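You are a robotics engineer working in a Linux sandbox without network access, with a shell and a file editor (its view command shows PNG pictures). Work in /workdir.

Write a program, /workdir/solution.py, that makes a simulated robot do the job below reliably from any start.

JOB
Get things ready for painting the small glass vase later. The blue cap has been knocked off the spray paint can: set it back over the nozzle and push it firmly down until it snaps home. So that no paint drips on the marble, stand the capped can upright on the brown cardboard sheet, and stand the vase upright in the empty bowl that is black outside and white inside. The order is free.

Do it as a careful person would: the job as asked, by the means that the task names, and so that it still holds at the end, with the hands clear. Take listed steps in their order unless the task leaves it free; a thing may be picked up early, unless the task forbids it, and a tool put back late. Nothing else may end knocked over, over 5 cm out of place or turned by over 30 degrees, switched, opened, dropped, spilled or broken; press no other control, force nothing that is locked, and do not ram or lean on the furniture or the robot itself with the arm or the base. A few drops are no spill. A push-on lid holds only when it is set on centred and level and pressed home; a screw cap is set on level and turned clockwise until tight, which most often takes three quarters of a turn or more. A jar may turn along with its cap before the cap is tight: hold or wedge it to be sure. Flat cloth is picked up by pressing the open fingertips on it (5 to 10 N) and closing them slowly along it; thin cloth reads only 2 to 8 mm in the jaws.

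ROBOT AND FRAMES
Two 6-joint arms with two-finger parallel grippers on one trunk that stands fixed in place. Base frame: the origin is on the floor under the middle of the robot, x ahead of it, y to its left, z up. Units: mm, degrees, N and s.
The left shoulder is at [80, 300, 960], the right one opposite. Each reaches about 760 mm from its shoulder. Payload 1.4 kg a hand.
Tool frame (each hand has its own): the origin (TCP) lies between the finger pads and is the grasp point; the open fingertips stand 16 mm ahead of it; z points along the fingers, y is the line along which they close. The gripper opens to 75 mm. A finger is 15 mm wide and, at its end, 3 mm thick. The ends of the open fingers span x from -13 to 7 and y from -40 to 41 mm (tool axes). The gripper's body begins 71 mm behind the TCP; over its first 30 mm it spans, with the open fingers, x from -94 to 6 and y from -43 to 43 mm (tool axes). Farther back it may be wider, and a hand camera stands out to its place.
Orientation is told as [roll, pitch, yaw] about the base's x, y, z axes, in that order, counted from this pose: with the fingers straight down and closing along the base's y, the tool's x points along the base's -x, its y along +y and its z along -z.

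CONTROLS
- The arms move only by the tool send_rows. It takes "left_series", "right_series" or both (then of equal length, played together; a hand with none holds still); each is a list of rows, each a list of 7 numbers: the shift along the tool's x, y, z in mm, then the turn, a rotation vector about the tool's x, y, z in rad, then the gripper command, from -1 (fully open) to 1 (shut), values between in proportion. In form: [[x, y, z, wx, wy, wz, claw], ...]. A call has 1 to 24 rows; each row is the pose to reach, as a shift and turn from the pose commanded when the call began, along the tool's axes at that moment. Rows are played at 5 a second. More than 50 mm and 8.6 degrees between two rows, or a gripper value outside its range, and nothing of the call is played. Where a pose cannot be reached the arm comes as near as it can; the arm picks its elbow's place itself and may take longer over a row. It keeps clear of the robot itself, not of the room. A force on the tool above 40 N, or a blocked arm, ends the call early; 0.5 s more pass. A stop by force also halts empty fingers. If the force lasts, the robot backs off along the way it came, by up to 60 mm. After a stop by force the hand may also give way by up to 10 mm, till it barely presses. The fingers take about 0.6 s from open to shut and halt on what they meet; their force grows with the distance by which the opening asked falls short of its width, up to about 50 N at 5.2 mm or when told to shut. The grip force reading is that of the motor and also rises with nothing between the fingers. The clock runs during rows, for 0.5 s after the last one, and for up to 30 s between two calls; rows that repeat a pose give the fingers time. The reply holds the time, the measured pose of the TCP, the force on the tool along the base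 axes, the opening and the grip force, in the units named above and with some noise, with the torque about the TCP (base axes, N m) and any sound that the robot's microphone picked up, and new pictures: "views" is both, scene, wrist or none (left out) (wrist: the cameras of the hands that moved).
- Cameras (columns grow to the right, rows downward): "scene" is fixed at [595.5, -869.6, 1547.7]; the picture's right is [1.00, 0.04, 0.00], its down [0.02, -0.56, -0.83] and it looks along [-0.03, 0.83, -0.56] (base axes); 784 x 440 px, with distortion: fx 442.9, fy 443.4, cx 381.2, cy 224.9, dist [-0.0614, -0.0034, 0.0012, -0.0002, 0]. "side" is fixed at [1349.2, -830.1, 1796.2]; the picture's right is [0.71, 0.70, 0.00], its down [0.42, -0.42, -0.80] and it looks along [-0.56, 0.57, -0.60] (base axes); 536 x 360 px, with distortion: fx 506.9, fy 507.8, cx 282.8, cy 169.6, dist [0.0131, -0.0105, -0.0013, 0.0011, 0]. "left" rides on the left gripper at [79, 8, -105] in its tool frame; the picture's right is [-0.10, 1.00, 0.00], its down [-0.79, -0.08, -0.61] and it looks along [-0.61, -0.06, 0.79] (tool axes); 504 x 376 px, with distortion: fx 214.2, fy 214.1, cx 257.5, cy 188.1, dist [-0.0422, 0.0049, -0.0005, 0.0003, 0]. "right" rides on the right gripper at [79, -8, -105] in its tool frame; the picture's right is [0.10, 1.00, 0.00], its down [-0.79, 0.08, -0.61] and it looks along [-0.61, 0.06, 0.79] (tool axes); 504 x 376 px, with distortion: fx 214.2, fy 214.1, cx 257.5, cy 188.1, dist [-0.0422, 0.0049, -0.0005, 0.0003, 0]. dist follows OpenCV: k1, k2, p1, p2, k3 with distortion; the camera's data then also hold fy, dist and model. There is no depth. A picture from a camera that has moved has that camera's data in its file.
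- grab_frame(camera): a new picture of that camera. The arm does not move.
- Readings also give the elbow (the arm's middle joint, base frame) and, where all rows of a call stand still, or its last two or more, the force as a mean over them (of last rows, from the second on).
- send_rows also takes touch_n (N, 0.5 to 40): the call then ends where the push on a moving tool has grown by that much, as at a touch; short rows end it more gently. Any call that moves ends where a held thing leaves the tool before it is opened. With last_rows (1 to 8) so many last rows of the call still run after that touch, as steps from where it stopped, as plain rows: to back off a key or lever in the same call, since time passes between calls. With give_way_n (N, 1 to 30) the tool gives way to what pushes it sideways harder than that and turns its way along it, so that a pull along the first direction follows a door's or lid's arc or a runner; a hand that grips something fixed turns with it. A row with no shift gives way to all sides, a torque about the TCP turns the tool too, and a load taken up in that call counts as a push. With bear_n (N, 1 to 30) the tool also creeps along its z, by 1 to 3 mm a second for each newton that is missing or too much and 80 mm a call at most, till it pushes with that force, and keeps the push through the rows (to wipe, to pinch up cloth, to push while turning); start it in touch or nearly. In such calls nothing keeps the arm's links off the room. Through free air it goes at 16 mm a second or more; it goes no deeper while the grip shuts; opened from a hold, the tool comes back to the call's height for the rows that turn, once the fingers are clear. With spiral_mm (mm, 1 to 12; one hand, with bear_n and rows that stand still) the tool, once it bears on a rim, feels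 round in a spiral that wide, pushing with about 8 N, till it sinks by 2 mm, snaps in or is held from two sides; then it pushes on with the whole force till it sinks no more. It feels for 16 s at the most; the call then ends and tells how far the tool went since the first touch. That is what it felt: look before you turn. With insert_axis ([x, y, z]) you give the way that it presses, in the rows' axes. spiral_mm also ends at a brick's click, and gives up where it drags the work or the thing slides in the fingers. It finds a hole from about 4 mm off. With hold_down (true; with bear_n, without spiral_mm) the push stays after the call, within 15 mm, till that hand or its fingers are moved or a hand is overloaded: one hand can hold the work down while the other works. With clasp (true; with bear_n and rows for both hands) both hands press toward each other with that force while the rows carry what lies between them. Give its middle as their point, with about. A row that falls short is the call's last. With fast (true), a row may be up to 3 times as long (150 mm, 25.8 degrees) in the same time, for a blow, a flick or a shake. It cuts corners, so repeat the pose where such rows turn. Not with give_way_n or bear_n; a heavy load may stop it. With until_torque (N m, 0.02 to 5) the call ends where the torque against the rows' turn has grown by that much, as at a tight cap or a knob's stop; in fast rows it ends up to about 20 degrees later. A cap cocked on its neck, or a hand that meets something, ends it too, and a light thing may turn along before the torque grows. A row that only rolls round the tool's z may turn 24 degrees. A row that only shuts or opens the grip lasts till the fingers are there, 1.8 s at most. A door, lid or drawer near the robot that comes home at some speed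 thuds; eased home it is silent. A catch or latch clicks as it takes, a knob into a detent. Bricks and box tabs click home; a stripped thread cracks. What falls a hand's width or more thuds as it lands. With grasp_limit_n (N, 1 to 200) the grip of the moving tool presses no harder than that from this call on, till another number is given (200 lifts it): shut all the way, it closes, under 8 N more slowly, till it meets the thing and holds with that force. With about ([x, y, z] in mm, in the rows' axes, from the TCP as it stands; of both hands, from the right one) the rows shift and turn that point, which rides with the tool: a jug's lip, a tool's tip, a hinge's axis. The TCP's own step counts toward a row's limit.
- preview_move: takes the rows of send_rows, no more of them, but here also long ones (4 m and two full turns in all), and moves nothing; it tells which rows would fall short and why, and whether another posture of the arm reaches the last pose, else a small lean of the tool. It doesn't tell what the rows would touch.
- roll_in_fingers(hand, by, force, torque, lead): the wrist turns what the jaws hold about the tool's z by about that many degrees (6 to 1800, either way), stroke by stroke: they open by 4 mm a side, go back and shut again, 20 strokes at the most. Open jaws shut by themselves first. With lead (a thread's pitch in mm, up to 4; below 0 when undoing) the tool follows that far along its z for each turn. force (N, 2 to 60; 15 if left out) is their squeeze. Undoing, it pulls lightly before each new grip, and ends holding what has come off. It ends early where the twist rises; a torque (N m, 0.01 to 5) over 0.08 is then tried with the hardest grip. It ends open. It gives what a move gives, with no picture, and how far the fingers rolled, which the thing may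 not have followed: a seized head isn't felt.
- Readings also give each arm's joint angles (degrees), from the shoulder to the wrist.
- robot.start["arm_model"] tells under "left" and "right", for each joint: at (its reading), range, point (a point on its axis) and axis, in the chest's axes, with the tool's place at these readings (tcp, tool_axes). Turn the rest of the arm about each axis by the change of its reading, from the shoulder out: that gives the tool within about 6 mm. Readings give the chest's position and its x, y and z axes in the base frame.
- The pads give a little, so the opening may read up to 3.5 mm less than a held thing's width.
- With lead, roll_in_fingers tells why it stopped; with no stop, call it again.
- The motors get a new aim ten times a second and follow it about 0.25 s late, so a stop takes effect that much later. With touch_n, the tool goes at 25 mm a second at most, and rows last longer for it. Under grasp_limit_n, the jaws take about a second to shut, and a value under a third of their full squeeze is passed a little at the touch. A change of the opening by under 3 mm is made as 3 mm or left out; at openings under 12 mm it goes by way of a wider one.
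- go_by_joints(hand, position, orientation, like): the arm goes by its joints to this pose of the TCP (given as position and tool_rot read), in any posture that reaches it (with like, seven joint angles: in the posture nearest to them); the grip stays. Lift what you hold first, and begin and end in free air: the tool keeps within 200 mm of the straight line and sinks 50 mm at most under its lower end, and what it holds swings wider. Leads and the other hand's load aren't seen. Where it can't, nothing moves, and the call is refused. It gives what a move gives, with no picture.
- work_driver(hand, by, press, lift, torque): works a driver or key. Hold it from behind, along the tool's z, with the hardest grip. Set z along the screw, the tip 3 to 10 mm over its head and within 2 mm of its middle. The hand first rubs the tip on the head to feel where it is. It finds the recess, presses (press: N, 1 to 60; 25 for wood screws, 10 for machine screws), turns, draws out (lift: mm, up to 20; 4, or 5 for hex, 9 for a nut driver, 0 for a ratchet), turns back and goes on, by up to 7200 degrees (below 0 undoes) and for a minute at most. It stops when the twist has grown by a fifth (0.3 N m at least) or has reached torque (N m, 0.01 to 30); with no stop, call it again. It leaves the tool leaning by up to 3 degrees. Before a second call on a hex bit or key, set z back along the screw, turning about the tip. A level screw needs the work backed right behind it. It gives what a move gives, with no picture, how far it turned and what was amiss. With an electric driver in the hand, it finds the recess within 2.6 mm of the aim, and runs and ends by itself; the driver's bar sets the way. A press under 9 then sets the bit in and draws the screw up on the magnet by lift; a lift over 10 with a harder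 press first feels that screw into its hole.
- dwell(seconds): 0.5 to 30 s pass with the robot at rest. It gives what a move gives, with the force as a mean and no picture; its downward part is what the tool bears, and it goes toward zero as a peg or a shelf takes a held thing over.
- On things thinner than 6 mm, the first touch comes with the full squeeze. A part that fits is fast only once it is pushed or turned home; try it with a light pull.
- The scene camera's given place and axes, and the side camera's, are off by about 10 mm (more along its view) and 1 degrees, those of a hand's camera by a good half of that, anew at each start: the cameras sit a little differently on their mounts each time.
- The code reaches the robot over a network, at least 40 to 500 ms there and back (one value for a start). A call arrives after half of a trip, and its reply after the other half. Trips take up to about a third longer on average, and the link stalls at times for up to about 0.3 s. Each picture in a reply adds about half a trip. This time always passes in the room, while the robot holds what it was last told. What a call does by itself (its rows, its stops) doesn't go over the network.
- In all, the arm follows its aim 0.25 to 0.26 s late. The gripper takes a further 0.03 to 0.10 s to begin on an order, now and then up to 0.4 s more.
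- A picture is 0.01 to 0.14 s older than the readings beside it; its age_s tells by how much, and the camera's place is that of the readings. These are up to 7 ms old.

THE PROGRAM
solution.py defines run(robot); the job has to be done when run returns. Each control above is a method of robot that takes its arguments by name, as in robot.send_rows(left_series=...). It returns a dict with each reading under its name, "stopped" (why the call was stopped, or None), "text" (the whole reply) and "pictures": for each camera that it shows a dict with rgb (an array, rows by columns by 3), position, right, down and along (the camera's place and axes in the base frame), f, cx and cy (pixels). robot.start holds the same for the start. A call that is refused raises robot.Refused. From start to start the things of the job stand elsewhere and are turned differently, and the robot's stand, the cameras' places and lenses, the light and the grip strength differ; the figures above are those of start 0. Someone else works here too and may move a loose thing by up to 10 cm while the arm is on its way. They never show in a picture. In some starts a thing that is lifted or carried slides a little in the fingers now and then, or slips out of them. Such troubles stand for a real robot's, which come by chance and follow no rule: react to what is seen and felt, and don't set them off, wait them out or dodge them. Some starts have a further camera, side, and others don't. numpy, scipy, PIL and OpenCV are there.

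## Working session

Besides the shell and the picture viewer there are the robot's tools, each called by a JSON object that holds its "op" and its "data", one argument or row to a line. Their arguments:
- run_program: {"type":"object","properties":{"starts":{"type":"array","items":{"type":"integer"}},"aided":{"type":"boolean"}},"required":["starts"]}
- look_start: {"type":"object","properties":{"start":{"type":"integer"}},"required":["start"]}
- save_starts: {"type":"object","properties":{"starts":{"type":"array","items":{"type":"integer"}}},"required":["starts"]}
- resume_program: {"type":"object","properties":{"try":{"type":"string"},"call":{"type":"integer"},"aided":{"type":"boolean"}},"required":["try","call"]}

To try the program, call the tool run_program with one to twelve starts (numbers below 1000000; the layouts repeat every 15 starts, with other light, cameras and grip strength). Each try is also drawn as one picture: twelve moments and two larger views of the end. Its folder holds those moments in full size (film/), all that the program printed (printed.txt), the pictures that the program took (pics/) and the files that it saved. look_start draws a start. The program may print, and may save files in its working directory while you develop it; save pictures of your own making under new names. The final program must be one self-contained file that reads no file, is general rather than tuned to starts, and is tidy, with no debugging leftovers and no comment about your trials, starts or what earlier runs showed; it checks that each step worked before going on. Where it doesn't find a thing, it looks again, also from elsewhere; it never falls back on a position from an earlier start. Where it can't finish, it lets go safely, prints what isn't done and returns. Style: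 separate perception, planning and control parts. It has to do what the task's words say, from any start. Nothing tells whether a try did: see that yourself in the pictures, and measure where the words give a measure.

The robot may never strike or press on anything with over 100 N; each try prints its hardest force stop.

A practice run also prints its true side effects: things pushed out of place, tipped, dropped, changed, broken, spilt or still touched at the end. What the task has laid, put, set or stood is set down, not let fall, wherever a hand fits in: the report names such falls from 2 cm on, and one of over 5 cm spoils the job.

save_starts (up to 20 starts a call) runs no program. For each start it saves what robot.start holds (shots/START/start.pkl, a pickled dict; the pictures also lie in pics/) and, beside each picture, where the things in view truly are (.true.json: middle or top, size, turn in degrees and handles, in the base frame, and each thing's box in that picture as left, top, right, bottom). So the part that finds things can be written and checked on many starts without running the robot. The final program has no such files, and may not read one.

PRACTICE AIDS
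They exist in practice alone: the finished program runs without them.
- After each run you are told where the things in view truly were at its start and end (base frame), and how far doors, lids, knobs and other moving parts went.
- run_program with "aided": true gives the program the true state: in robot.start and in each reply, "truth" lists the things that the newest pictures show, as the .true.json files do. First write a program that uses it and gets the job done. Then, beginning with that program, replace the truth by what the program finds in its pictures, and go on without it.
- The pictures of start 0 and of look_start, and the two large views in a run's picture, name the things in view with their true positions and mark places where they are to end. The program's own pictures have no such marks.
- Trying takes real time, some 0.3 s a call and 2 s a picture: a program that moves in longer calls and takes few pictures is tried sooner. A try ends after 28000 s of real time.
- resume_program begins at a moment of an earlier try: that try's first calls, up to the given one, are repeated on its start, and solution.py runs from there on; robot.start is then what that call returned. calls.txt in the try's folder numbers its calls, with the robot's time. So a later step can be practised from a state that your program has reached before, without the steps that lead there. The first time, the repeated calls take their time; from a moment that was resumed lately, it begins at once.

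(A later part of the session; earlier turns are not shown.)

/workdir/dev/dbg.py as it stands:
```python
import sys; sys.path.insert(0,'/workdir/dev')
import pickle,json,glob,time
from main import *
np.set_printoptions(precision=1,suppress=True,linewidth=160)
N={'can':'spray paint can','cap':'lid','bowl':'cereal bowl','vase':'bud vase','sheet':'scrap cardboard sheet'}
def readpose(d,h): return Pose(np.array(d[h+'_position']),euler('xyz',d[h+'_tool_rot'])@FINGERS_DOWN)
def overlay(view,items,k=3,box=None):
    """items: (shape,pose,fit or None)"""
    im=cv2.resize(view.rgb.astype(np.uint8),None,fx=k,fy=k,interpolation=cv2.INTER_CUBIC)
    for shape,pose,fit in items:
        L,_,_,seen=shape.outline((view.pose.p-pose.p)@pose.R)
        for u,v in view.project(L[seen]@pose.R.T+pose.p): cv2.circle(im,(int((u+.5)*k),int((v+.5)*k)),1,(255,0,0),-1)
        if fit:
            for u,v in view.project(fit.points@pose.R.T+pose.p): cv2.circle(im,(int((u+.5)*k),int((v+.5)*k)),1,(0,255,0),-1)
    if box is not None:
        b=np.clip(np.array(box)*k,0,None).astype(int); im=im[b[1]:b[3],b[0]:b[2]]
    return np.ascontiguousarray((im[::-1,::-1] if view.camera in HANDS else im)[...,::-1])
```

```bash
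cd /workdir; cat dev/p1_see.py
```

```text
# ======================================================================================
# Perception: pictures, shapes, and fitting the one to the other
# ======================================================================================

BLUE, BRIGHT, DARK, BROWN, ANY = range(5)  # what lies on the inner side of an edge
COLOUR_MIX = np.array([[-3, 0, 3], [1, 1, 1], [-1, -1, -1], [2.5, 2, -3], [0, 0, 0]]) / 3


def sample(image, uv):
    """Interpolated values of an image at an array of pixel positions."""
    flat = uv.reshape(-1, 2).astype(np.float32)
    padded = np.concatenate([flat, np.zeros((-len(flat) % 1024 + 1024, 2), np.float32)])
    values = cv2.remap(image, padded.reshape(-1, 1024, 2), None, cv2.INTER_LINEAR,
                       borderMode=cv2.BORDER_REPLICATE)
    return values.reshape(len(padded), -1)[:len(flat)].reshape(uv.shape[:-1] + image.shape[2:])


class View:
    """A picture with its lens and the pose of its camera (axes: right, down, along)."""

    def __init__(self, camera, picture, read=None):
        self.camera = camera
        self.rgb = np.asarray(picture["rgb"], np.float32)
        self.size = np.array(self.rgb.shape[1::-1])
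        self.focal = np.array([picture["f"], picture.get("fy", picture["f"])])
        self.centre = np.array([picture["cx"], picture["cy"]])
        self.lens = np.array(picture.get("dist", np.zeros(5)), float)
        axes = np.array([picture["right"], picture["down"], picture["along"]], float).T
        self.stated = Pose(np.array(picture["position"], float), turn(turn_of(axes)))
        self.pose = self.stated
        self.read = read  # a hand camera's tool pose, as the arm read it
        self.gripper = None  # mask of the hand's own gripper in its picture

    def project(self, points, pose=None):
        eye, axes = pose or self.pose
        local = (points - eye) @ axes
        depth = np.maximum(local[..., 2], 1e-3)
        x, y = np.clip(local[..., 0] / depth, -2, 2), np.clip(local[..., 1] / depth, -2, 2)
        k1, k2, p1, p2, k3 = self.lens
        r2 = x * x + y * y
        radial = 1 + r2 * (k1 + r2 * (k2 + r2 * k3))
        bent = [x * radial + 2 * p1 * x * y + p2 * (r2 + 2 * x * x),
                y * radial + 2 * p2 * x * y + p1 * (r2 + 2 * y * y)]
        return np.stack(bent, -1) * self.focal + self.centre

    def shows(self, points, uv):
        """Which points are inside the picture and not behind the hand's own gripper."""
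        inside = ((uv > 3) & (uv < self.size - 4)).all(-1)
        if self.gripper is None:
            return inside
        beyond = (points - self.pose.p) @ self.pose.R[:, 2] > 150
        return inside & ~(beyond & (sample(self.gripper, uv) > 0))

    def pixels_per_mm(self, point):
        return self.focal[0] / max((point - self.pose.p) @ self.pose.R[:, 2], 80.0)

    @cached_property
    def colours(self):
        """For each colour an image that steps by about 1 at its edges, and where it shows."""
        r, g, b = np.moveaxis(cv2.GaussianBlur(self.rgb, (0, 0), 0.8), -1, 0)
        cool = (b - r) / (b + r + 20)
        pale = np.minimum(np.minimum(r, g), b)
        brown = (np.clip((-cool - 0.03) / 0.08, 0, 1) * np.clip((cool + 0.36) / 0.06, 0, 1)
                 * np.clip((g - 65) / 25, 0, 1) * (g > 0.7 * r))
        return {BLUE: (cool / 0.2, cool > 0.13),
                BRIGHT: (np.log(pale + 15) / 0.6, (pale > 70) & (abs(cool) < 0.16)),
                BROWN: (brown, brown > 0.5)}

    def grain(self, blur):
        """The direction of lines at each pixel, as cosine and sine of twice their normal's angle."""
        smooth = cv2.GaussianBlur(self.rgb, (0, 0), 0.6)
        gx, gy = (cv2.Scharr(smooth, -1, *order) / 32 for order in ((1, 0), (0, 1)))
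        xx, yy, xy = (cv2.GaussianBlur(v.mean(-1), (0, 0), 0.7) for v in (gx * gx, gy * gy, gx * gy))
        direction = np.stack([xx - yy, 2 * xy], -1) / (xx + yy + 6)[..., None]
        return cv2.GaussianBlur(direction, (0, 0), blur)


class Lathe:
    """The edges that a round thing shows: side outlines, and circles about its z axis."""

    SIDE, CORNER, PAINT, RIM = range(4)

    def __init__(self, spacing):
        self.spacing, self.rows = spacing, []

    def side(self, z0, r0, z1, r1, colour):
        slope = np.arctan2(r0 - r1, z1 - z0)
        count = max(1, round(np.hypot(z1 - z0, r1 - r0) / self.spacing))
        for t in (np.arange(count) + 0.5) / count:
            for sign in (-1, 1):
                self.rows.append((self.SIDE, z0 + t * (z1 - z0), r0 + t * (r1 - r0), sign,
                                  slope, slope, slope, colour))
        return self

    def circle(self, kind, z, r, outward, colour, below=0.0, above=0.0):
        """`outward`, `below` and `above`: slopes of the edge's outer side and of the walls there."""
        count = round(2 * np.pi * r / self.spacing)
        for angle in (np.arange(count) + 0.5) / count * 2 * np.pi:
            self.rows.append((kind, z, r, angle, below, above, outward, colour))
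        return self

    def body(self, profile, colour):
        """The whole outline of a profile of (height, radius) pairs."""
        z, r = np.array(profile, float).T
        slopes = np.r_[-np.pi / 2, np.arctan2(-np.diff(r), np.diff(z)), np.pi / 2]
        for i, (below, above) in enumerate(zip(slopes, slopes[1:])):
            if above > below:
                self.circle(self.CORNER, z[i], r[i], (below + above) / 2, colour, below, above)
            if i:
                self.side(z[i - 1], r[i - 1], z[i], r[i], colour)
        return self

    def band(self, z0, z1, r, colour):
        self.circle(self.PAINT, z0, r, -np.pi / 2, colour).circle(self.PAINT, z1, r, np.pi / 2, colour)
        return self.side(z0 + 1, r, z1 - 1, r, colour)

    @cached_property
    def columns(self):
        return np.array(self.rows).T

    @cached_property
    def colour(self):
        return self.columns[7].astype(int)

    def outline(self, eye):
        """Points, tangents, outward directions and visibility of the edges, for one or many eyes."""
        kind, z, r, angle, below, above, outward, _ = self.columns
        distance, height = np.hypot(eye[..., :1], eye[..., 1:2]) + 1e-6, eye[..., 2:] - z
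        is_side = kind == self.SIDE
        grazing = (r - np.tan(below * is_side) * height) / distance
        angle = np.where(is_side, angle * np.arccos(np.clip(grazing, -1, 1)), angle)
        across, length = distance * np.cos(angle) - r, np.hypot(distance, height)
        lower, upper = ((np.cos(s) * across + np.sin(s) * height) / length for s in (below, above))
        seen = np.select([is_side, kind == self.CORNER, kind == self.PAINT],
                         [abs(grazing) < 1, lower * upper < 0, lower > 0.12], True)
        angle = angle + np.arctan2(eye[..., 1:2], eye[..., :1])
        radial = np.stack([np.cos(angle), np.sin(angle), np.zeros_like(angle)], -1)
        upward = UP * np.cos(below)[:, None] - radial * np.sin(below)[:, None]
        return (radial * r[:, None] + UP * z[:, None],
                np.where(is_side[:, None], upward, np.cross(UP, radial)),
                radial * np.cos(outward)[:, None] + UP * np.sin(outward)[:, None], seen)


class Wire:
    """The edges of a thing whose outline is a fixed set of lines, with its outside to their right."""

    def __init__(self, lines, eye, colour, spacing):
        points, tangents = [], []
        for line in map(np.array, lines):
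            for a, b in zip(line, line[1:]):
                count = max(1, int(np.linalg.norm(b - a) / spacing))
                points += [a + (b - a) * (k + 0.5) / count for k in range(count)]
                tangents += [b - a] * count
        self.points, self.tangents = np.array(points), np.array(tangents)
        self.outward = np.cross(self.points - eye, self.tangents)
        self.colour = np.full(len(points), colour)

    def outline(self, eye):
        return self.points, self.tangents, self.outward, np.ones(len(self.points), bool)


Thing = namedtuple("Thing", "name radius height colour anchors coarse fine")

CAN_RADIUS, CAN_BANDS = 32.87, ((7.9, 25.0), (128.5, 148.1))
CAP_PROFILE = ((0, 33.75), (42.5, 32.55), (46.2, 30.4))
VASE_PROFILE = ((0, 22), (10, 31.5), (33, 34.3), (58, 26.5), (78, 14.3), (108, 14.3), (116, 18.8))
BOWL_RIM = (68.0, 73.9)
SHEET_SIZE = np.array([360.0, 300.0, 3.5])
COUNTER_HEIGHT = 910.0


def can_edges(spacing, label=False):
    shape = Lathe(spacing)
    for band in CAN_BANDS:
        shape.band(*band, CAN_RADIUS, BLUE)
    if label:
        shape.side(CAN_BANDS[0][1] + 3, CAN_RADIUS, CAN_BANDS[1][0] - 3, CAN_RADIUS, ANY)
    return shape


def vase_edges(spacing):
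    return Lathe(spacing).body(VASE_PROFILE[:-1], ANY).side(
        *VASE_PROFILE[-2], *VASE_PROFILE[-1], ANY).circle(Lathe.RIM, *VASE_PROFILE[-1], 0, ANY)


def sheet_edges(spacing):
    corners = np.array([(1, 1), (-1, 1), (-1, -1), (1, -1), (1, 1)]) * SHEET_SIZE[:2] / 2
    return Wire([np.c_[corners, np.full(5, SHEET_SIZE[2])]], 1e4 * UP, BROWN, spacing)


def finger_lines(hand, opening):
    """The outline of the fingers and of the slide in front of them, in the tool frame."""
    finger = [(-37.3, 1.2, -22.8), (-5.5, -0.2, 13), (7.3, 0.5, 15.2), (7.3, 2.9, 12.1), (7.3, 7.2, -13.3)]
    shift = np.array([0, opening / 2, 0])
    plain = (np.array(finger + [(7.3, 24.9, -55.3), (7.3, 25.1, -63), (-18.5, 25.1, -63)]) + shift) @ MIRROR
    sliding = np.array(finger + [(6.9, 23.2, -51.1), (5.2, 24.5, -71)])[::-1] + shift
    slide = np.array([(7.4, -3, -65.1), (7.4, -25, -65.1)]) + shift
    lines = [plain, sliding, slide]
    return lines if hand == "left" else [line[::-1] @ MIRROR for line in lines]


CAN = Thing("can", 33, 192, BLUE, (16, 138), can_edges(8), can_edges(2, label=True))
CAP = Thing("cap", 34, 46, BLUE, (23,), *(Lathe(s).body(CAP_PROFILE, BLUE) for s in (7, 2)))
BOWL = Thing("bowl", 75, 68, BRIGHT, (68,),
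             *(Lathe(s).circle(Lathe.RIM, *BOWL_RIM, 0, BRIGHT) for s in (12, 4)))
VASE = Thing("vase", 35, 116, ANY, (), vase_edges(6), vase_edges(2))
SHEET = Thing("sheet", 180, 4, BROWN, (), sheet_edges(25), sheet_edges(8))

Fit = namedtuple("Fit", "pose support points pixels normals weights")


def edge_normals(view, points, tangents, outward):
    """Unit normals, in the picture, of edges given in space; they point away from the thing."""
    normal = np.cross(points - view.pose.p, tangents)
    normal = normal * np.sign((normal * outward).sum(-1, keepdims=True))
    return unit(normal @ view.pose.R[:, :2])


def nearest_edges(view, uv, normals, colour, scatter):
    """How far along each normal the likeliest edge lies, and how strong it is."""
    span = 2.5 * scatter + 2
    steps = np.arange(-span, span + 0.01, 0.5)
    line, sideways = uv[:, None] + steps[:, None] * normals[:, None], normals[:, None, ::-1] * [1, -1]
    profile = sum(sample(view.rgb, line + k * sideways) for k in (-0.7, 0, 0.7)) / 3
    drop = -2 * gaussian_filter1d(profile, 1.4, axis=1, order=1, mode="nearest")
    drop = np.where((colour == ANY)[:, None], np.sqrt((drop ** 2).mean(-1)),
                    (drop * COLOUR_MIX[colour][:, None]).sum(-1))
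    before, here, after = drop[:, :-2], drop[:, 1:-1], drop[:, 2:]
    merit = here * ((here > before) & (here >= after) & (here > 0))
    merit *= np.exp(-0.5 * (steps[1:-1] / (1.5 * scatter)) ** 2)
    pick = np.arange(len(uv)), merit.argmax(1)
    bend = np.minimum(before[pick] - 2 * here[pick] + after[pick], -1e-6)
    offset = steps[1:-1][pick[1]] + np.clip(0.25 * (before[pick] - after[pick]) / bend, -0.5, 0.5)
    return offset, np.where(merit[pick] > 0, here[pick], 0)


def fit_pose(view, shape, guess, shift, tilt, pivot=np.zeros(3), scatters=(3, 2, 1.5, 1, 0.7, 0.7),
             start=None):
    """Move a shape till its edges lie on the picture's.

    `shift` (mm) and `tilt` (degrees, about `pivot`) tell how well `guess` is known. The support of
    the result is the share of the edges in view that were found.
    """
    prior = np.diag(np.r_[np.broadcast_to(shift, 3), np.radians(np.broadcast_to(tilt, 3))] ** -2.0)
    p, R = start or guess
    for scatter in scatters:
        local, tangents, outward, seen = shape.outline((view.pose.p - p) @ R)
        points = local @ R.T + p
        uv = view.project(points)
        shown = seen & view.shows(points, uv)
        if shown.sum() < max(10, 0.3 * seen.sum()):
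            return None
        points, uv = points[shown], uv[shown]
        normals = edge_normals(view, points, tangents[shown] @ R.T, outward[shown] @ R.T)
        offset, strength = nearest_edges(view, uv, normals, shape.colour[shown], scatter)
        centre = p + R @ pivot
        by_shift = np.stack([((view.project(points + 0.1 * e) - uv) * normals).sum(-1) / 0.1
                             for e in np.eye(3)], -1)
        jacobian = np.c_[by_shift, np.cross(points - centre, by_shift)]
        strayed = np.r_[centre - guess.p - guess.R @ pivot, turn_of(R @ guess.R.T)]
        miss = offset
        for _ in range(3):
            weights = strength ** 2 / (strength ** 2 + 36) / (1 + (miss / scatter) ** 2) ** 2
            weighted = jacobian.T * weights / max(scatter, 1) ** 2
            step = np.linalg.solve(weighted @ jacobian + prior, weighted @ offset - prior @ strayed)
            miss = offset - jacobian @ step
        R = turn(step[3:]) @ R
        p = centre + step[:3] - R @ pivot
    found = (abs(miss) < 1) & (strength > 4)
    return Fit(Pose(p, R), found.mean(), local[shown][found],
               (uv + offset[:, None] * normals)[found], normals[found], weights[found])


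def outline_scores(view, thing, places, step, axes=np.eye(3)):
    """How well the picture shows the thing's outline at each place: about 0 for not, up to 1."""
    blur = max(0.5, 0.5 * step * view.pixels_per_mm(places.mean(0)))
    image = view.grain(blur) if thing.colour == ANY else view.colours[thing.colour][0]
    scores = []
    for chunk in np.array_split(places, 1 + len(places) // 1500):
        local, tangents, outward, seen = thing.coarse.outline((view.pose.p - chunk) @ axes)
        points = local @ axes.T + chunk[:, None]
        uv = view.project(points)
        normals = edge_normals(view, points, tangents @ axes.T, outward @ axes.T)
        if thing.colour == ANY:
            nx, ny = np.moveaxis(normals, -1, 0)
            match = (sample(image, uv) * np.stack([nx * nx - ny * ny, 2 * nx * ny], -1)).sum(-1)
        else:
            across = (1.2 + blur) * normals
            match = np.clip(sample(image, uv - across) - sample(image, uv + across), -1, 1)
        shown = seen & view.shows(points, uv)
        scores.append((match * shown).sum(-1) / np.maximum(shown.sum(-1), 0.7 * seen.sum(-1) + 1))
    return np.concatenate(scores)


def lattice(low, high, step, heights):
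    """Places `step` apart between two corners (x, y), at each of the heights."""
    xs, ys = (np.arange(a, b + step / 2, step) for a, b in zip(low, high))
    return np.stack(np.meshgrid(xs, ys, heights, indexing="ij"), -1).reshape(-1, 3)


def peaks(places, scores, count, apart):
    """Indices of the best places, no two of them closer than `apart`."""
    scores, best = scores.copy(), []
    while len(best) < count and scores.max() > 0:
        best.append(scores.argmax())
        scores[np.linalg.norm(places - places[best[-1]], axis=1) < apart] = 0
    return best


def find_coloured(view, thing, low, high, level, doubt):
    """The best fit of an upright can, cap or bowl in an area, or None.

    `doubt` is how many degrees the camera's pose may be off.
    """
    middle = np.r_[(np.array(low) + high) / 2, level]
    slack = np.radians(doubt) * np.linalg.norm(middle - view.pose.p)
    heights = level + np.linspace(-1, 1, 1 + 2 * int(slack / 12 + 0.3))[::-1] * slack * (slack > 8.4)
    step = np.clip(2.5 / view.pixels_per_mm(middle), 4, 7)
    places = lattice(low, high, step, heights)
    mask = view.colours[thing.colour][1].astype(np.float32)
    front = unit((view.pose.p - places) * [1, 1, 0]) * thing.radius * (thing is CAN)
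    places = places[np.any([sample(mask, view.project(places + front + z * UP)) > 0.5
                            for z in thing.anchors], axis=0)]
    if not len(places):
        return None
    scores = outline_scores(view, thing, places, step)
    fits = [fit_pose(view, thing.fine, standing(*places[i]), (15, 15, 2 + slack / 2), 0.3 + doubt / 2,
                     pivot=UP * thing.height / 2)
            for i in peaks(places, scores, 4, 15) if scores[i] > 0.4]
    best = max(filter(None, fits), key=lambda fit: fit.support, default=None)
    return best if best and best.support > 0.55 else None


def find_glass(views, low, high, level):
    """Places, best first, where several views together show the vase, each with its mean score."""
    def total(places, step):
        return sum(outline_scores(view, VASE, places, step) for view in views) / len(views)

    places = lattice(low, high, 5, [level])
    found = []
    for i in peaks(places, total(places, 5), 3, 25):
        near = lattice(places[i, :2] - 7, places[i, :2] + 7, 1, [level])
        scores = total(near, 1)
        found.append((scores.max(), near[scores.argmax()]))
    return sorted(found, key=lambda item: -item[0])


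def find_sheet(views, low, high, level):
    """The cardboard's pose, with its x axis along the long side, or None."""
    places = lattice(low, high, 10, [level])
    inner = lattice((-100, -100), (100, 100), 50, [0])
    share = [sample(view.colours[BROWN][0], view.project(places[:, None] + inner)).mean(-1)
             for view in views]
    places = places[np.max(share, axis=0) > 0.7]
    if not len(places):
        return None
    turns = [euler("z", angle) for angle in range(0, 180, 4)]
    scores = np.array([sum(outline_scores(view, SHEET, places, 10, axes) for view in views)
                       for axes in turns])
    which, where = np.unravel_index(scores.argmax(), scores.shape)
    guess = Pose(places[where], turns[which])
    fits = [fit_pose(view, SHEET.fine, guess, (10, 10, 2), (0.4, 0.4, 3)) for view in views]
    best = max(filter(None, fits), key=lambda fit: len(fit.points), default=None)
    return best.pose if best and best.support > 0.4 else None


def find_mount(view, hand, opening):
    """A hand camera's true pose in the tool frame, from the fingers in its picture, or None."""
    stated = view.pose = relative(view.read, view.stated)
    fingers = Wire(finger_lines(hand, opening), stated.p, DARK, 2.5)
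    fits = [fit_pose(view, fingers, standing(0, 0, 0), 10, 0.6, stated.p, (12, 8, 6, 4, 3, 2, 1.5, 1, 1),
                     start=standing(*(depth * stated.R[:, 2]))) for depth in (-12, 0, 12)]
    best = max(filter(None, fits), key=lambda fit: fit.support, default=None)
    return relative(best.pose, stated) if best and best.support > 0.75 else None


def gripper_mask(view, hand, mount, opening):
    """Where the hand's own fingers and body cover its camera's picture."""
    mask = np.zeros(view.rgb.shape[:2], np.float32)
    body = np.array([(7, -45, -65), (7, 45, -65), (7, 45, -100), (-90, 45, -100), (-90, -45, -100),
                     (7, -45, -100)], float)
    for part in finger_lines(hand, opening)[:2] + [body]:
        corners = np.round(view.project(part, mount)).astype(np.int32)
        cv2.fillConvexPoly(mask, cv2.convexHull(corners), 1.0)
    return cv2.dilate(mask, np.ones((5, 5), np.uint8))
```

```bash
cd /workdir; cat dev/p2_cal.py dev/p4_ctl.py; cat dev/rec.py; cat solution.py
```

```text
Sighting = namedtuple("Sighting", "view thing fit")
Calibration = namedtuple("Calibration", "errors level places")

LANDMARKS = (CAN, CAP, BOWL)
ARM_DOUBT = np.array([0.6, 0.6, 0.6, 2.5, 2.5, 2.5, 12, 5, 4])  # joints (degrees), base (mm)
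FIXED_DOUBT = np.array([10, 10, 10, 1, 1, 1.0])  # a fixed camera's place (mm) and axes (degrees)


def camera_pose(view, errors, mounts):
    """The true pose of the camera that took a view, given the errors of arms and fixed cameras."""
    error = errors[view.camera]
    if view.camera in HANDS:
        return compose(LINKAGE[view.camera].true_pose(view.read, error), mounts[view.camera])
    return Pose(view.stated.p + error[:3], turn(np.radians(error[3:])) @ view.stated.R)


def agreeing(sightings):
    """Of the sightings of one thing, the best supported group that puts it in about one place."""
    groups = [[b for b in sightings if gap(a.fit.pose.p, b.fit.pose.p) < 70] for a in sightings]
    return max(groups, key=lambda group: sum(s.fit.support ** 3 for s in group), default=[])


def calibrate(sightings, cameras, mounts):
    """Find the errors of arms and cameras that make all views agree on where the landmarks stand."""
    doubts = [ARM_DOUBT if camera in HANDS else FIXED_DOUBT for camera in cameras]
    cuts = np.cumsum([len(d) for d in doubts] + [1])
    groups = {t.name: agreeing([s for s in sightings if s.thing is t]) for t in LANDMARKS}
    names = [name for name in groups if groups[name]]
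    kept = [s for name in names for s in groups[name]]
    first = np.r_[np.zeros(cuts[-2]), COUNTER_HEIGHT,
                  np.ravel([np.median([s.fit.pose.p[:2] for s in groups[n]], axis=0) for n in names])]
    doubt = np.concatenate(doubts + [[5], np.full(2 * len(names), 300)])

    def unpack(x):
        *errors, (level,), places = np.split(x, cuts)
        return Calibration(dict(zip(cameras, errors)), level,
                           {n: np.r_[xy, level] for n, xy in zip(names, places.reshape(-1, 2))})

    def misses(x):
        errors, _, places = unpack(x)
        poses = {id(s.view): s.view for s in kept}
        poses = {key: camera_pose(view, errors, mounts) for key, view in poses.items()}
        return [((view.project(fit.points + places[thing.name], poses[id(view)]) - fit.pixels)
                 * fit.normals).sum(-1) for view, thing, fit in kept]

    def residuals(x):
        return np.concatenate([m * 7 / np.sqrt(len(m)) for m in misses(x)] + [(x - first) / doubt])

    x = first
    while kept:
        x = least_squares(residuals, x, loss="soft_l1", x_scale=doubt.clip(0, 10), ftol=1e-4).x
        spread = [np.sqrt((m ** 2).mean()) for m in misses(x)]
        if max(spread) < 1.2:
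            break
        del kept[int(np.argmax(spread))]
    return unpack(x), kept


# ======================================================================================
# Control
# ======================================================================================

OPEN, SHUT = -1.0, 1.0


class Link:
    """The connection to the robot, with its newest readings and what its microphone has heard."""

    def __init__(self, robot):
        self.robot, self.readings, self.heard = robot, robot.start, []

    def call(self, name, **arguments):
        reply = getattr(self.robot, name)(**arguments)
        if "left_position" in reply:
            self.readings = reply
        return reply

    def read_pose(self, hand):
        axes = euler("xyz", self.readings[hand + "_tool_rot"]) @ FINGERS_DOWN
        return Pose(np.array(self.readings[hand + "_position"], float), axes)

    def view(self, camera):
        if camera in HANDS:
            self.call("dwell", seconds=0.5)
        picture = self.call("grab_frame", camera=camera)["pictures"][camera]
        return View(camera, picture, self.read_pose(camera) if camera in HANDS else None)


class Arm:
    """Moves one hand between true poses, making up for the arm's known error and its slack."""

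    def __init__(self, link, hand):
        self.link, self.hand, self.linkage = link, hand, LINKAGE[hand]
        self.error = np.zeros(9)
        self.claw = OPEN

    @property
    def pose(self):
        return self.linkage.true_pose(self.link.read_pose(self.hand), self.error)

    @property
    def opening(self):
        return self.link.readings[self.hand + "_opening"]

    @property
    def force(self):
        return np.array(self.link.readings[self.hand + "_contact_force"], float)

    def play(self, rows, **options):
        series = [[float(v) for v in row] + [self.claw] for row in rows]
        return self.link.call("send_rows", **{self.hand + "_series": series}, **options)

    def move(self, target, speed=150, **options):
        """One straight move with soft ends, at about `speed` mm/s."""
        step = relative(self.link.read_pose(self.hand), self.linkage.reading_for(target, self.error))
        whole = np.r_[step.p, turn_of(step.R)]
        seconds = max(np.linalg.norm(whole[:3]) / speed, np.degrees(np.linalg.norm(whole[3:])) / 26)
        count = int(np.ceil(5 * seconds)) + (seconds > 0.2)
        if count > 24:
            here = self.pose
            way = relative(here, target)
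            reply = self.move(compose(here, Pose(way.p / 2, turn(turn_of(way.R) / 2))), speed, **options)
            return reply if reply["stopped"] else self.move(target, speed, **options)
        t = np.arange(1, max(count, 1) + 1) / max(count, 1)
        return self.play(np.outer(t - 0.08 * np.sin(2 * np.pi * t), whole), **options)

    def settle(self, target, tolerance=1.0, tries=4, speed=150):
        """Move, then correct till the hand is within `tolerance` mm (and a third as many degrees)."""
        for _ in range(tries):
            reply = self.move(target, speed)
            left = relative(self.pose, target)
            if reply["stopped"] or max(np.linalg.norm(left.p),
                                       3 * np.degrees(np.linalg.norm(turn_of(left.R)))) < tolerance:
                break
        return reply

    def grip(self, claw, rows=4, **options):
        self.claw = claw
        return self.play(np.zeros((rows, 6)), **options)


"""Recording proxy and helpers for experiments."""
from dbg import *
class Rec:
    def __init__(s,robot,verbose=False):
        s.r=robot; s.start=robot.start; s.Refused=robot.Refused; s.calls=[]; s.truth={}; s.verbose=verbose; s.upd(robot.start)
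    def upd(s,r):
        for t in r.get('truth',[]): s.truth[t['name']]=t
    def __getattr__(s,n):
        f=getattr(s.r,n)
        def g(**k):
            r=f(**k); s.upd(r); s.calls.append((n,k,r))
            ex=[l for l in r['text'].split('\n') if not l.startswith(('time','left_','right_','chest','taken')) and 'allow a turn' not in l]
            if ex: print('   >>',len(s.calls),r.get('time'),ex)
            return r
        return g
    def save(s): pickle.dump(dict(start=s.start,calls=s.calls),open('rec.pkl','wb'))
    def at(s,n): return np.array(s.truth[N[n]]['centre'])
def polar(h,r,az,z,th):
    a=-az if h=='left' else az
    return Pose(LINKAGE[h].base*[1,1,0]+r*heading(a)+z*UP,tool_axes(a,th))
def az_of(h,p): b=LINKAGE[h].base; return np.degrees(np.arctan2(p[1]-b[1],p[0]-b[0]))
class Exp:
    def __init__(s,robot):
        s.rec=Rec(robot); s.link=Link(s.rec); s.arms={h:Arm(s.link,h) for h in HANDS}; s.mounts={}
        s.cams=list(HANDS)+[c for c in robot.start['pictures'] if c not in HANDS]
        s.errors={c:np.zeros(9 if c in HANDS else 6) for c in s.cams}
    def view(s,c):
        v=s.link.view(c); v.pose=camera_pose(v,s.errors,s.mounts)
        if c in HANDS: v.gripper=gripper_mask(v,c,s.mounts[c],s.arms[c].opening)
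        return v
    def survey(s):
        views=[]
        for h,a in s.arms.items():
            p=a.pose.p; a.move(Pose(np.array([min(p[0],330),p[1],max(p[2],1010)]),tool_axes(0,12))); a.move(polar(h,250,0,1140,33)); a.move(polar(h,310,0,1220,72))
            s.mounts[h]=find_mount(s.link.view(h),h,a.opening)
            for P in((330,15,1160,55),(300,35,1170,43),(250,8,1140,32)):
                a.move(polar(h,*P)); views.append(s.view(h))
        views+=[s.view(c) for c in s.cams[2:]]
        t=time.time()
        S=[Sighting(v,T,f) for v in views for T in LANDMARKS if (f:=find_coloured(v,T,(330,-520),(880,450),910,5 if v.camera in HANDS else 1.5))]
        t1=time.time(); cal,kept=calibrate(S,s.cams,s.mounts); t2=time.time()
        print('sightings',len(S),'kept',len(kept),'t',round(t1-t,1),round(t2-t1,1),'level',cal.level)
        s.errors=cal.errors; s.level=cal.level; s.places=cal.places
        for h in HANDS: s.arms[h].error=cal.errors[h]; print(h,cal.errors[h])
        for v in views: v.pose=camera_pose(v,s.errors,s.mounts)
        s.sheet=find_sheet(views,(330,-600),(880,450),s.level); s.places['sheet']=s.sheet.p; t3=time.time()
        g=find_glass(views,(330,-450),(850,450),s.level); s.places['vase']=g[0][1]; print('glass',[(round(float(a),2),b) for a,b in g],'t',round(t3-t2,1),round(time.time()-t3,1))
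        for n,p in s.places.items(): print(n,p,(p-s.rec.at(n))[:2] if s.rec.truth else '')
    def find(s,c,T,r=120,z=0):
        v=s.view(c); p=s.places[T.name]; f=find_coloured(v,T,p[:2]-r,p[:2]+r,s.level+z,.7)
        print('  find',T.name,c,f and (round(f.support,2),f.pose.p,round(lean(f.pose),1),f.pose.p-p))
        if f: s.places[T.name]=f.pose.p
        return v,f
    def show(s,h,tag,target=None):
        a=s.arms[h]; r=s.link.readings
        print(f'{tag:10s}',r['time'],'p',a.pose.p,'err',None if target is None else (a.pose.p-target.p,np.degrees(turn_of(target.R.T@a.pose.R))),'F',a.force,'o',a.opening,r[h+'_grip_force'])
import sys; sys.path.insert(0,'/workdir/dev')
from rec import *
def run(robot):
    e=Exp(robot)
    try: go(e)
    finally: e.rec.save()
def go(e):
    e.survey(); h='right'; a=e.arms[h]; th=70; H=112
    def at(back,up=0,T='can'):
        p=e.places[T]; az=az_of(h,p); return Pose(p+(H+up)*UP-back*heading(az),tool_axes(az,th))
    a.move(at(170,90)); e.find(h,CAN)
    for back,up in((120,20),(75,0),(45,0),(-6,0)):
        t=at(back,up); a.move(t,80); e.show(h,'move',t); a.settle(t); e.show(h,'settle',t); v,f=e.find(h,CAN)
    a.grip(SHUT,6,grasp_limit_n=30); e.show(h,'grip'); v,f=e.find(h,CAN)
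    held=relative(a.pose,standing(*e.places['can'])); print('held',held.p)
    P=a.pose; t=Pose(P.p+20*UP,P.R); a.move(t,40); e.show(h,'lift',t); a.settle(t); e.show(h,'lift',t)
    v=e.view(h); f=fit_pose(v,CAN.fine,compose(a.pose,held),8,4,UP*110); print('in hand',f.support,f.pose.p,f.pose.R[:,2]*57.3,e.rec.truth['spray paint can'])
    g=e.sheet.p+[-30,0,3.5]; e.places['can']=g; t=at(-6,18); a.move(t,100); e.show(h,'carry',t); a.settle(t); e.show(h,'carry',t)
    for k in range(12):
        a.play([np.r_[a.pose.R.T@(-3*UP),0,0,0]]); e.show(h,'down'); e.link.call('grab_frame',camera=h); print('    ',e.rec.truth['spray paint can']['foot_top_z'],e.rec.truth['spray paint can']['tilt'])
    a.grip(OPEN); e.show(h,'open'); P=a.pose; t=Pose(P.p-80*heading(az_of(h,P.p)),P.R); a.move(t,60); e.show(h,'back',t); e.find(h,CAN,z=3.5); print(e.rec.truth['spray paint can'])
    a.move(at(170,110))
```

```bash
cd /workdir; cat dev/dbg.py; ls runs; cat runs/006_start2/printed.txt | grep -v "stops so far" | cut -c1-260 | tail -70
```

```text
import sys; sys.path.insert(0,'/workdir/dev')
import pickle,json,glob,time
from main import *
np.set_printoptions(precision=1,suppress=True,linewidth=160)
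N={'can':'spray paint can','cap':'lid','bowl':'cereal bowl','vase':'bud vase','sheet':'scrap cardboard sheet'}
def readpose(d,h): return Pose(np.array(d[h+'_position']),euler('xyz',d[h+'_tool_rot'])@FINGERS_DOWN)
def overlay(view,items,k=3,box=None):
    """items: (shape,pose,fit or None)"""
    im=cv2.resize(view.rgb.astype(np.uint8),None,fx=k,fy=k,interpolation=cv2.INTER_CUBIC)
    for shape,pose,fit in items:
        L,_,_,seen=shape.outline((view.pose.p-pose.p)@pose.R)
        for u,v in view.project(L[seen]@pose.R.T+pose.p): cv2.circle(im,(int((u+.5)*k),int((v+.5)*k)),1,(255,0,0),-1)
        if fit:
            for u,v in view.project(fit.points@pose.R.T+pose.p): cv2.circle(im,(int((u+.5)*k),int((v+.5)*k)),1,(0,255,0),-1)
    if box is not None:
        b=np.clip(np.array(box)*k,0,None).astype(int); im=im[b[1]:b[3],b[0]:b[2]]
    return np.ascontiguousarray((im[::-1,::-1] if view.camera in HANDS else im)[...,::-1])
002_start0
003_start10
003_start2
005_start12
005_start13
005_start14
006_start2
sightings 24 kept 24 t 18.4 2.4 level 911.4691365787463
left [-0.5 -1.   0.9 -1.2 -1.8 -2.2  1.1 -1.4  3.5]
right [-0.3 -0.4 -0.5  4.1  1.9 -0.3 15.7  2.1 -3.2]
glass [(0.47, array([524. , 181. , 911.5])), (0.38, array([ 602. , -123. ,  911.5])), (0.28, array([568. , -24. , 911.5]))] t 10.7 19.5
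can [ 603.9 -121.8  911.5] [-0.1 -3.8]
cap [570.3 -23.8 911.5] [ 0.3 -3.8]
bowl [685.2 189.6 911.5] [ 0.2 -4.4]
sheet [ 600.4 -380.2  909.3] [-1.6 -4.2]
vase [524.  181.  911.5] [ 1. -2.]
  find can right (np.float64(0.96), array([ 607.6, -123.3,  912.9]), np.float64(0.4), array([ 3.7, -1.5,  1.4]))
move       71.6 p [ 492.1 -159.  1046.5] err (array([-1.3,  1.1,  1.6]), array([-0.2,  0. , -0.1])) F [-0.5 -1.3  2.1] o 75.0 0.0
settle     75.0 p [ 493.  -160.4 1042.2] err (array([-0.3, -0.3, -2.7]), array([-0. ,  0.2, -0.1])) F [-2.2 -0.5 -1.7] o 75.0 0.2
  find can right (np.float64(0.94), array([ 609.8, -125.2,  913.2]), np.float64(0.3), array([ 2.3, -1.9,  0.4]))
move       78.1 p [ 536.9 -147.3 1026.9] err (array([-1.4,  0.7,  1.7]), array([-0.2,  0.6,  0. ])) F [-3.7 -1.5 -0.5] o 75.0 0.0
settle     80.7 p [ 538.9 -147.9 1024.8] err (array([ 0.5,  0.1, -0.4]), array([ 0. , -0.2,  0. ])) F [0.4 0.6 1.4] o 75.0 0.0
  find can right (np.float64(0.97), array([ 610.6, -126.8,  913.6]), np.float64(0.5), array([ 0.7, -1.5,  0.3]))
move       83.4 p [ 564.7 -141.7 1022.3] err (array([-2.9, -1.5, -3.2]), array([0. , 0.5, 0.1])) F [-5.  -0.5 -1.6] o 75.0 0.1
settle     86.8 p [ 567.7 -139.8 1024.4] err (array([ 0.1,  0.5, -1.2]), array([-0. ,  0.1,  0. ])) F [-0.6  0.5 -1.4] o 75.0 0.1
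  find can right (np.float64(0.89), array([ 610.3, -126.3,  914.3]), np.float64(0.4), array([-0.3,  0.5,  0.7]))
move       89.9 p [ 615.5 -125.3 1035.6] err (array([-0.6, -0.8,  9.3]), array([ 0.1, -1. ,  0.1])) F [-7.3 -0.6 -2.1] o 75.0 0.1
settle     93.3 p [ 616.5 -124.6 1025.6] err (array([ 0.4, -0.2, -0.7]), array([0., 0., 0.])) F [ 0.3 -0.2  0.2] o 75.0 0.0
  find can right (np.float64(0.89), array([ 610.1, -127.4,  914.6]), np.float64(0.5), array([-0.2, -1.2,  0.3]))
grip       97.0 p [ 615.7 -124.4 1024.3] err None F [-0.1 -0.6  1.5] o 65.0 25.7
  find can right (np.float64(0.75), array([ 610.1, -127.1,  914.3]), np.float64(0.5), array([ 0. ,  0.3, -0.3]))
held [105.4  -0.9  32.3]
lift       99.9 p [ 611.8 -126.9 1025. ] err (array([ -4. ,  -2.5, -19.3]), array([0.1, 3. , 0. ])) F [-5.9 -1.8 -4.5] o 65.0 25.8
lift       103.0 p [ 611.3 -125.5 1024.5] err (array([ -4.4,  -1. , -19.9]), array([-0.1,  3.3, -0. ])) F [-0.5 -1.1 -0.6] o 65.0 26.0
in hand 0.7616822429906542 [ 605.4 -128.   915.4] [-0.5  0.3 57.3] {'name': 'spray paint can', 'centre': [599.0, -119.0, 999.0], 'size': [66.0, 66.0, 177.0], 'yaw': 162.0, 'tilt': 0, 'foot_top_z': [910.0, 1087.0]}
carry      108.0 p [ 576.4 -355.4 1028. ] err (array([  0.1,  25.7, -14.8]), array([-4.8,  2.3,  2.7])) F [6.3 2.3 0.6] o 64.9 31.4
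carry      111.9 p [ 574.4 -386.2 1042. ] err (array([-2. , -5.1, -0.8]), array([ 1.4,  0.2, -1. ])) F [-1.7  1.  -6.4] o 64.8 31.9
down       112.7 p [ 577.4 -387.3 1047. ] err None F [-0.5  0.  -5.9] o 64.8 31.8
     [927.0, 1111.0] 4
down       113.8 p [ 578.2 -388.2 1049.6] err None F [ 4.4 -0.1 -2.9] o 64.8 31.3
     [930.0, 1113.0] 3
down       114.8 p [ 579.8 -388.5 1051.5] err None F [ 0.5 -0.5 -3.1] o 64.8 31.7
     [933.0, 1115.0] 3
down       115.9 p [ 579.8 -388.9 1051.6] err None F [ 1.  -0.2 -2.2] o 64.8 31.2
     [933.0, 1114.0] 3
down       117.0 p [ 580.  -388.7 1050.4] err None F [-0.1  0.6 -1.2] o 64.8 31.6
     [933.0, 1113.0] 2
down       118.0 p [ 580.4 -388.6 1047.9] err None F [ 0.2  0.3 -2. ] o 64.8 31.5
     [930.0, 1111.0] 2
down       119.1 p [ 580.7 -389.2 1045.8] err None F [ 0.4 -0.4 -1.6] o 64.8 31.7
     [928.0, 1109.0] 2
down       120.2 p [ 581.3 -389.2 1042.2] err None F [-0.8  0.5 -2.1] o 64.8 31.6
     [925.0, 1105.0] 2
down       121.2 p [ 583.1 -389.9 1037.9] err None F [-0.2  0.5 -0.5] o 64.8 31.6
     [920.0, 1101.0] 2
down       122.3 p [ 583.6 -389.4 1035.7] err None F [ 0.1  0.3 -1.2] o 64.8 31.3
     [918.0, 1099.0] 2
down       123.4 p [ 583.8 -390.2 1033.6] err None F [ 0.9  0.7 -1.2] o 64.8 31.9
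     [916.0, 1096.0] 2
down       124.5 p [ 583.6 -390.1 1032.1] err None F [ 0.7  0.5 -0.4] o 64.8 31.2
     [915.0, 1095.0] 2
open       126.3 p [ 591.6 -391.9 1049.7] err None F [-0.8  0.1 -2.4] o 74.8 0.0
back       128.6 p [ 518.4 -379.7 1061.3] err (array([ 5.7, -1.4, 11.5]), array([ 0. , -2.3,  0. ])) F [ 5.  -1.   2.2] o 74.8 0.1
  find can right (np.float64(0.91), array([ 562. , -386.7,  915.9]), np.float64(3.4), array([-8.4, -6.5,  3.1]))
{'name': 'spray paint can', 'centre': [560.0, -373.0, 1000.0], 'size': [66.0, 66.0, 177.0], 'yaw': 144.0, 'tilt': 4, 'foot_top_z': [909.0, 1092.0]}
```

```bash
cd /workdir; cat > dev/t9.py <<'E'
import sys; sys.path.insert(0,'/workdir/dev')
from rec import *
d=pickle.load(open(sys.argv[1]+'/rec.pkl','rb'))
h='right'
for i,(n,k,r) in enumerate(d['calls']):
    if i>=int(sys.argv[2]) and i<int(sys.argv[3]) and n=='send_rows':
        print(i+1,{a:(np.round(b[-1],3).tolist(),len(b)) if a.endswith('series') else b for a,b in k.items()})
        print(r['text'])
E
python dev/t9.py runs/006_start2 0 200 | grep -v "^left_\|^chest" | grep -n -i -B12 -A12 "block" | cut -c1-400 | head -80
```

```text
398-67 {'right_series': ([-16.577, -0.656, -1.779, 0.001, -0.052, 0.0, 1.0], 1)}
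399-time: 103.0
400-right_position: [600.8, -116.8, 1034.4]
401-right_tool_rot: [2.8, -69.6, 17.0]
402-right_contact_force: [-0.5, -1.1, -0.6]
403-right_moment: [-0.01, 0.05, 0.01]
404-right_opening: 65.0
405-right_grip_force: 26.0
406-right_joint angles: [18.2, 20.7, 0.0, 93.9, -4.3, 88.3, 0.4]
407-right_elbow: [168.0, -265.1, 1207.1]
408-right joints allow a turn about the tool's z of: [110.0, -120.0]
409-stops so far: 1
410:stopped in row 1 (right hand): the arm was blocked; the commanded pose is now the measured one
411-70 {'right_series': ([19.007, -233.703, -117.501, 0.439, -0.068, 0.145, 1.0], 15)}
412-time: 108.0
413-right_position: [569.1, -350.3, 1038.7]
414-right_tool_rot: [14.9, -70.4, -17.2]
415-right_contact_force: [6.3, 2.3, 0.6]
416-right_moment: [0.24, 0.17, -0.07]
417-right_opening: 64.9
418-right_grip_force: 31.4
419-right_joint angles: [-7.9, 7.7, 0.0, 110.6, -9.3, 83.8, 3.1]
420-right_elbow: [115.0, -308.1, 1222.1]
421-right joints allow a turn about the tool's z of: [110.0, -120.0]
422-stops so far: 1
```

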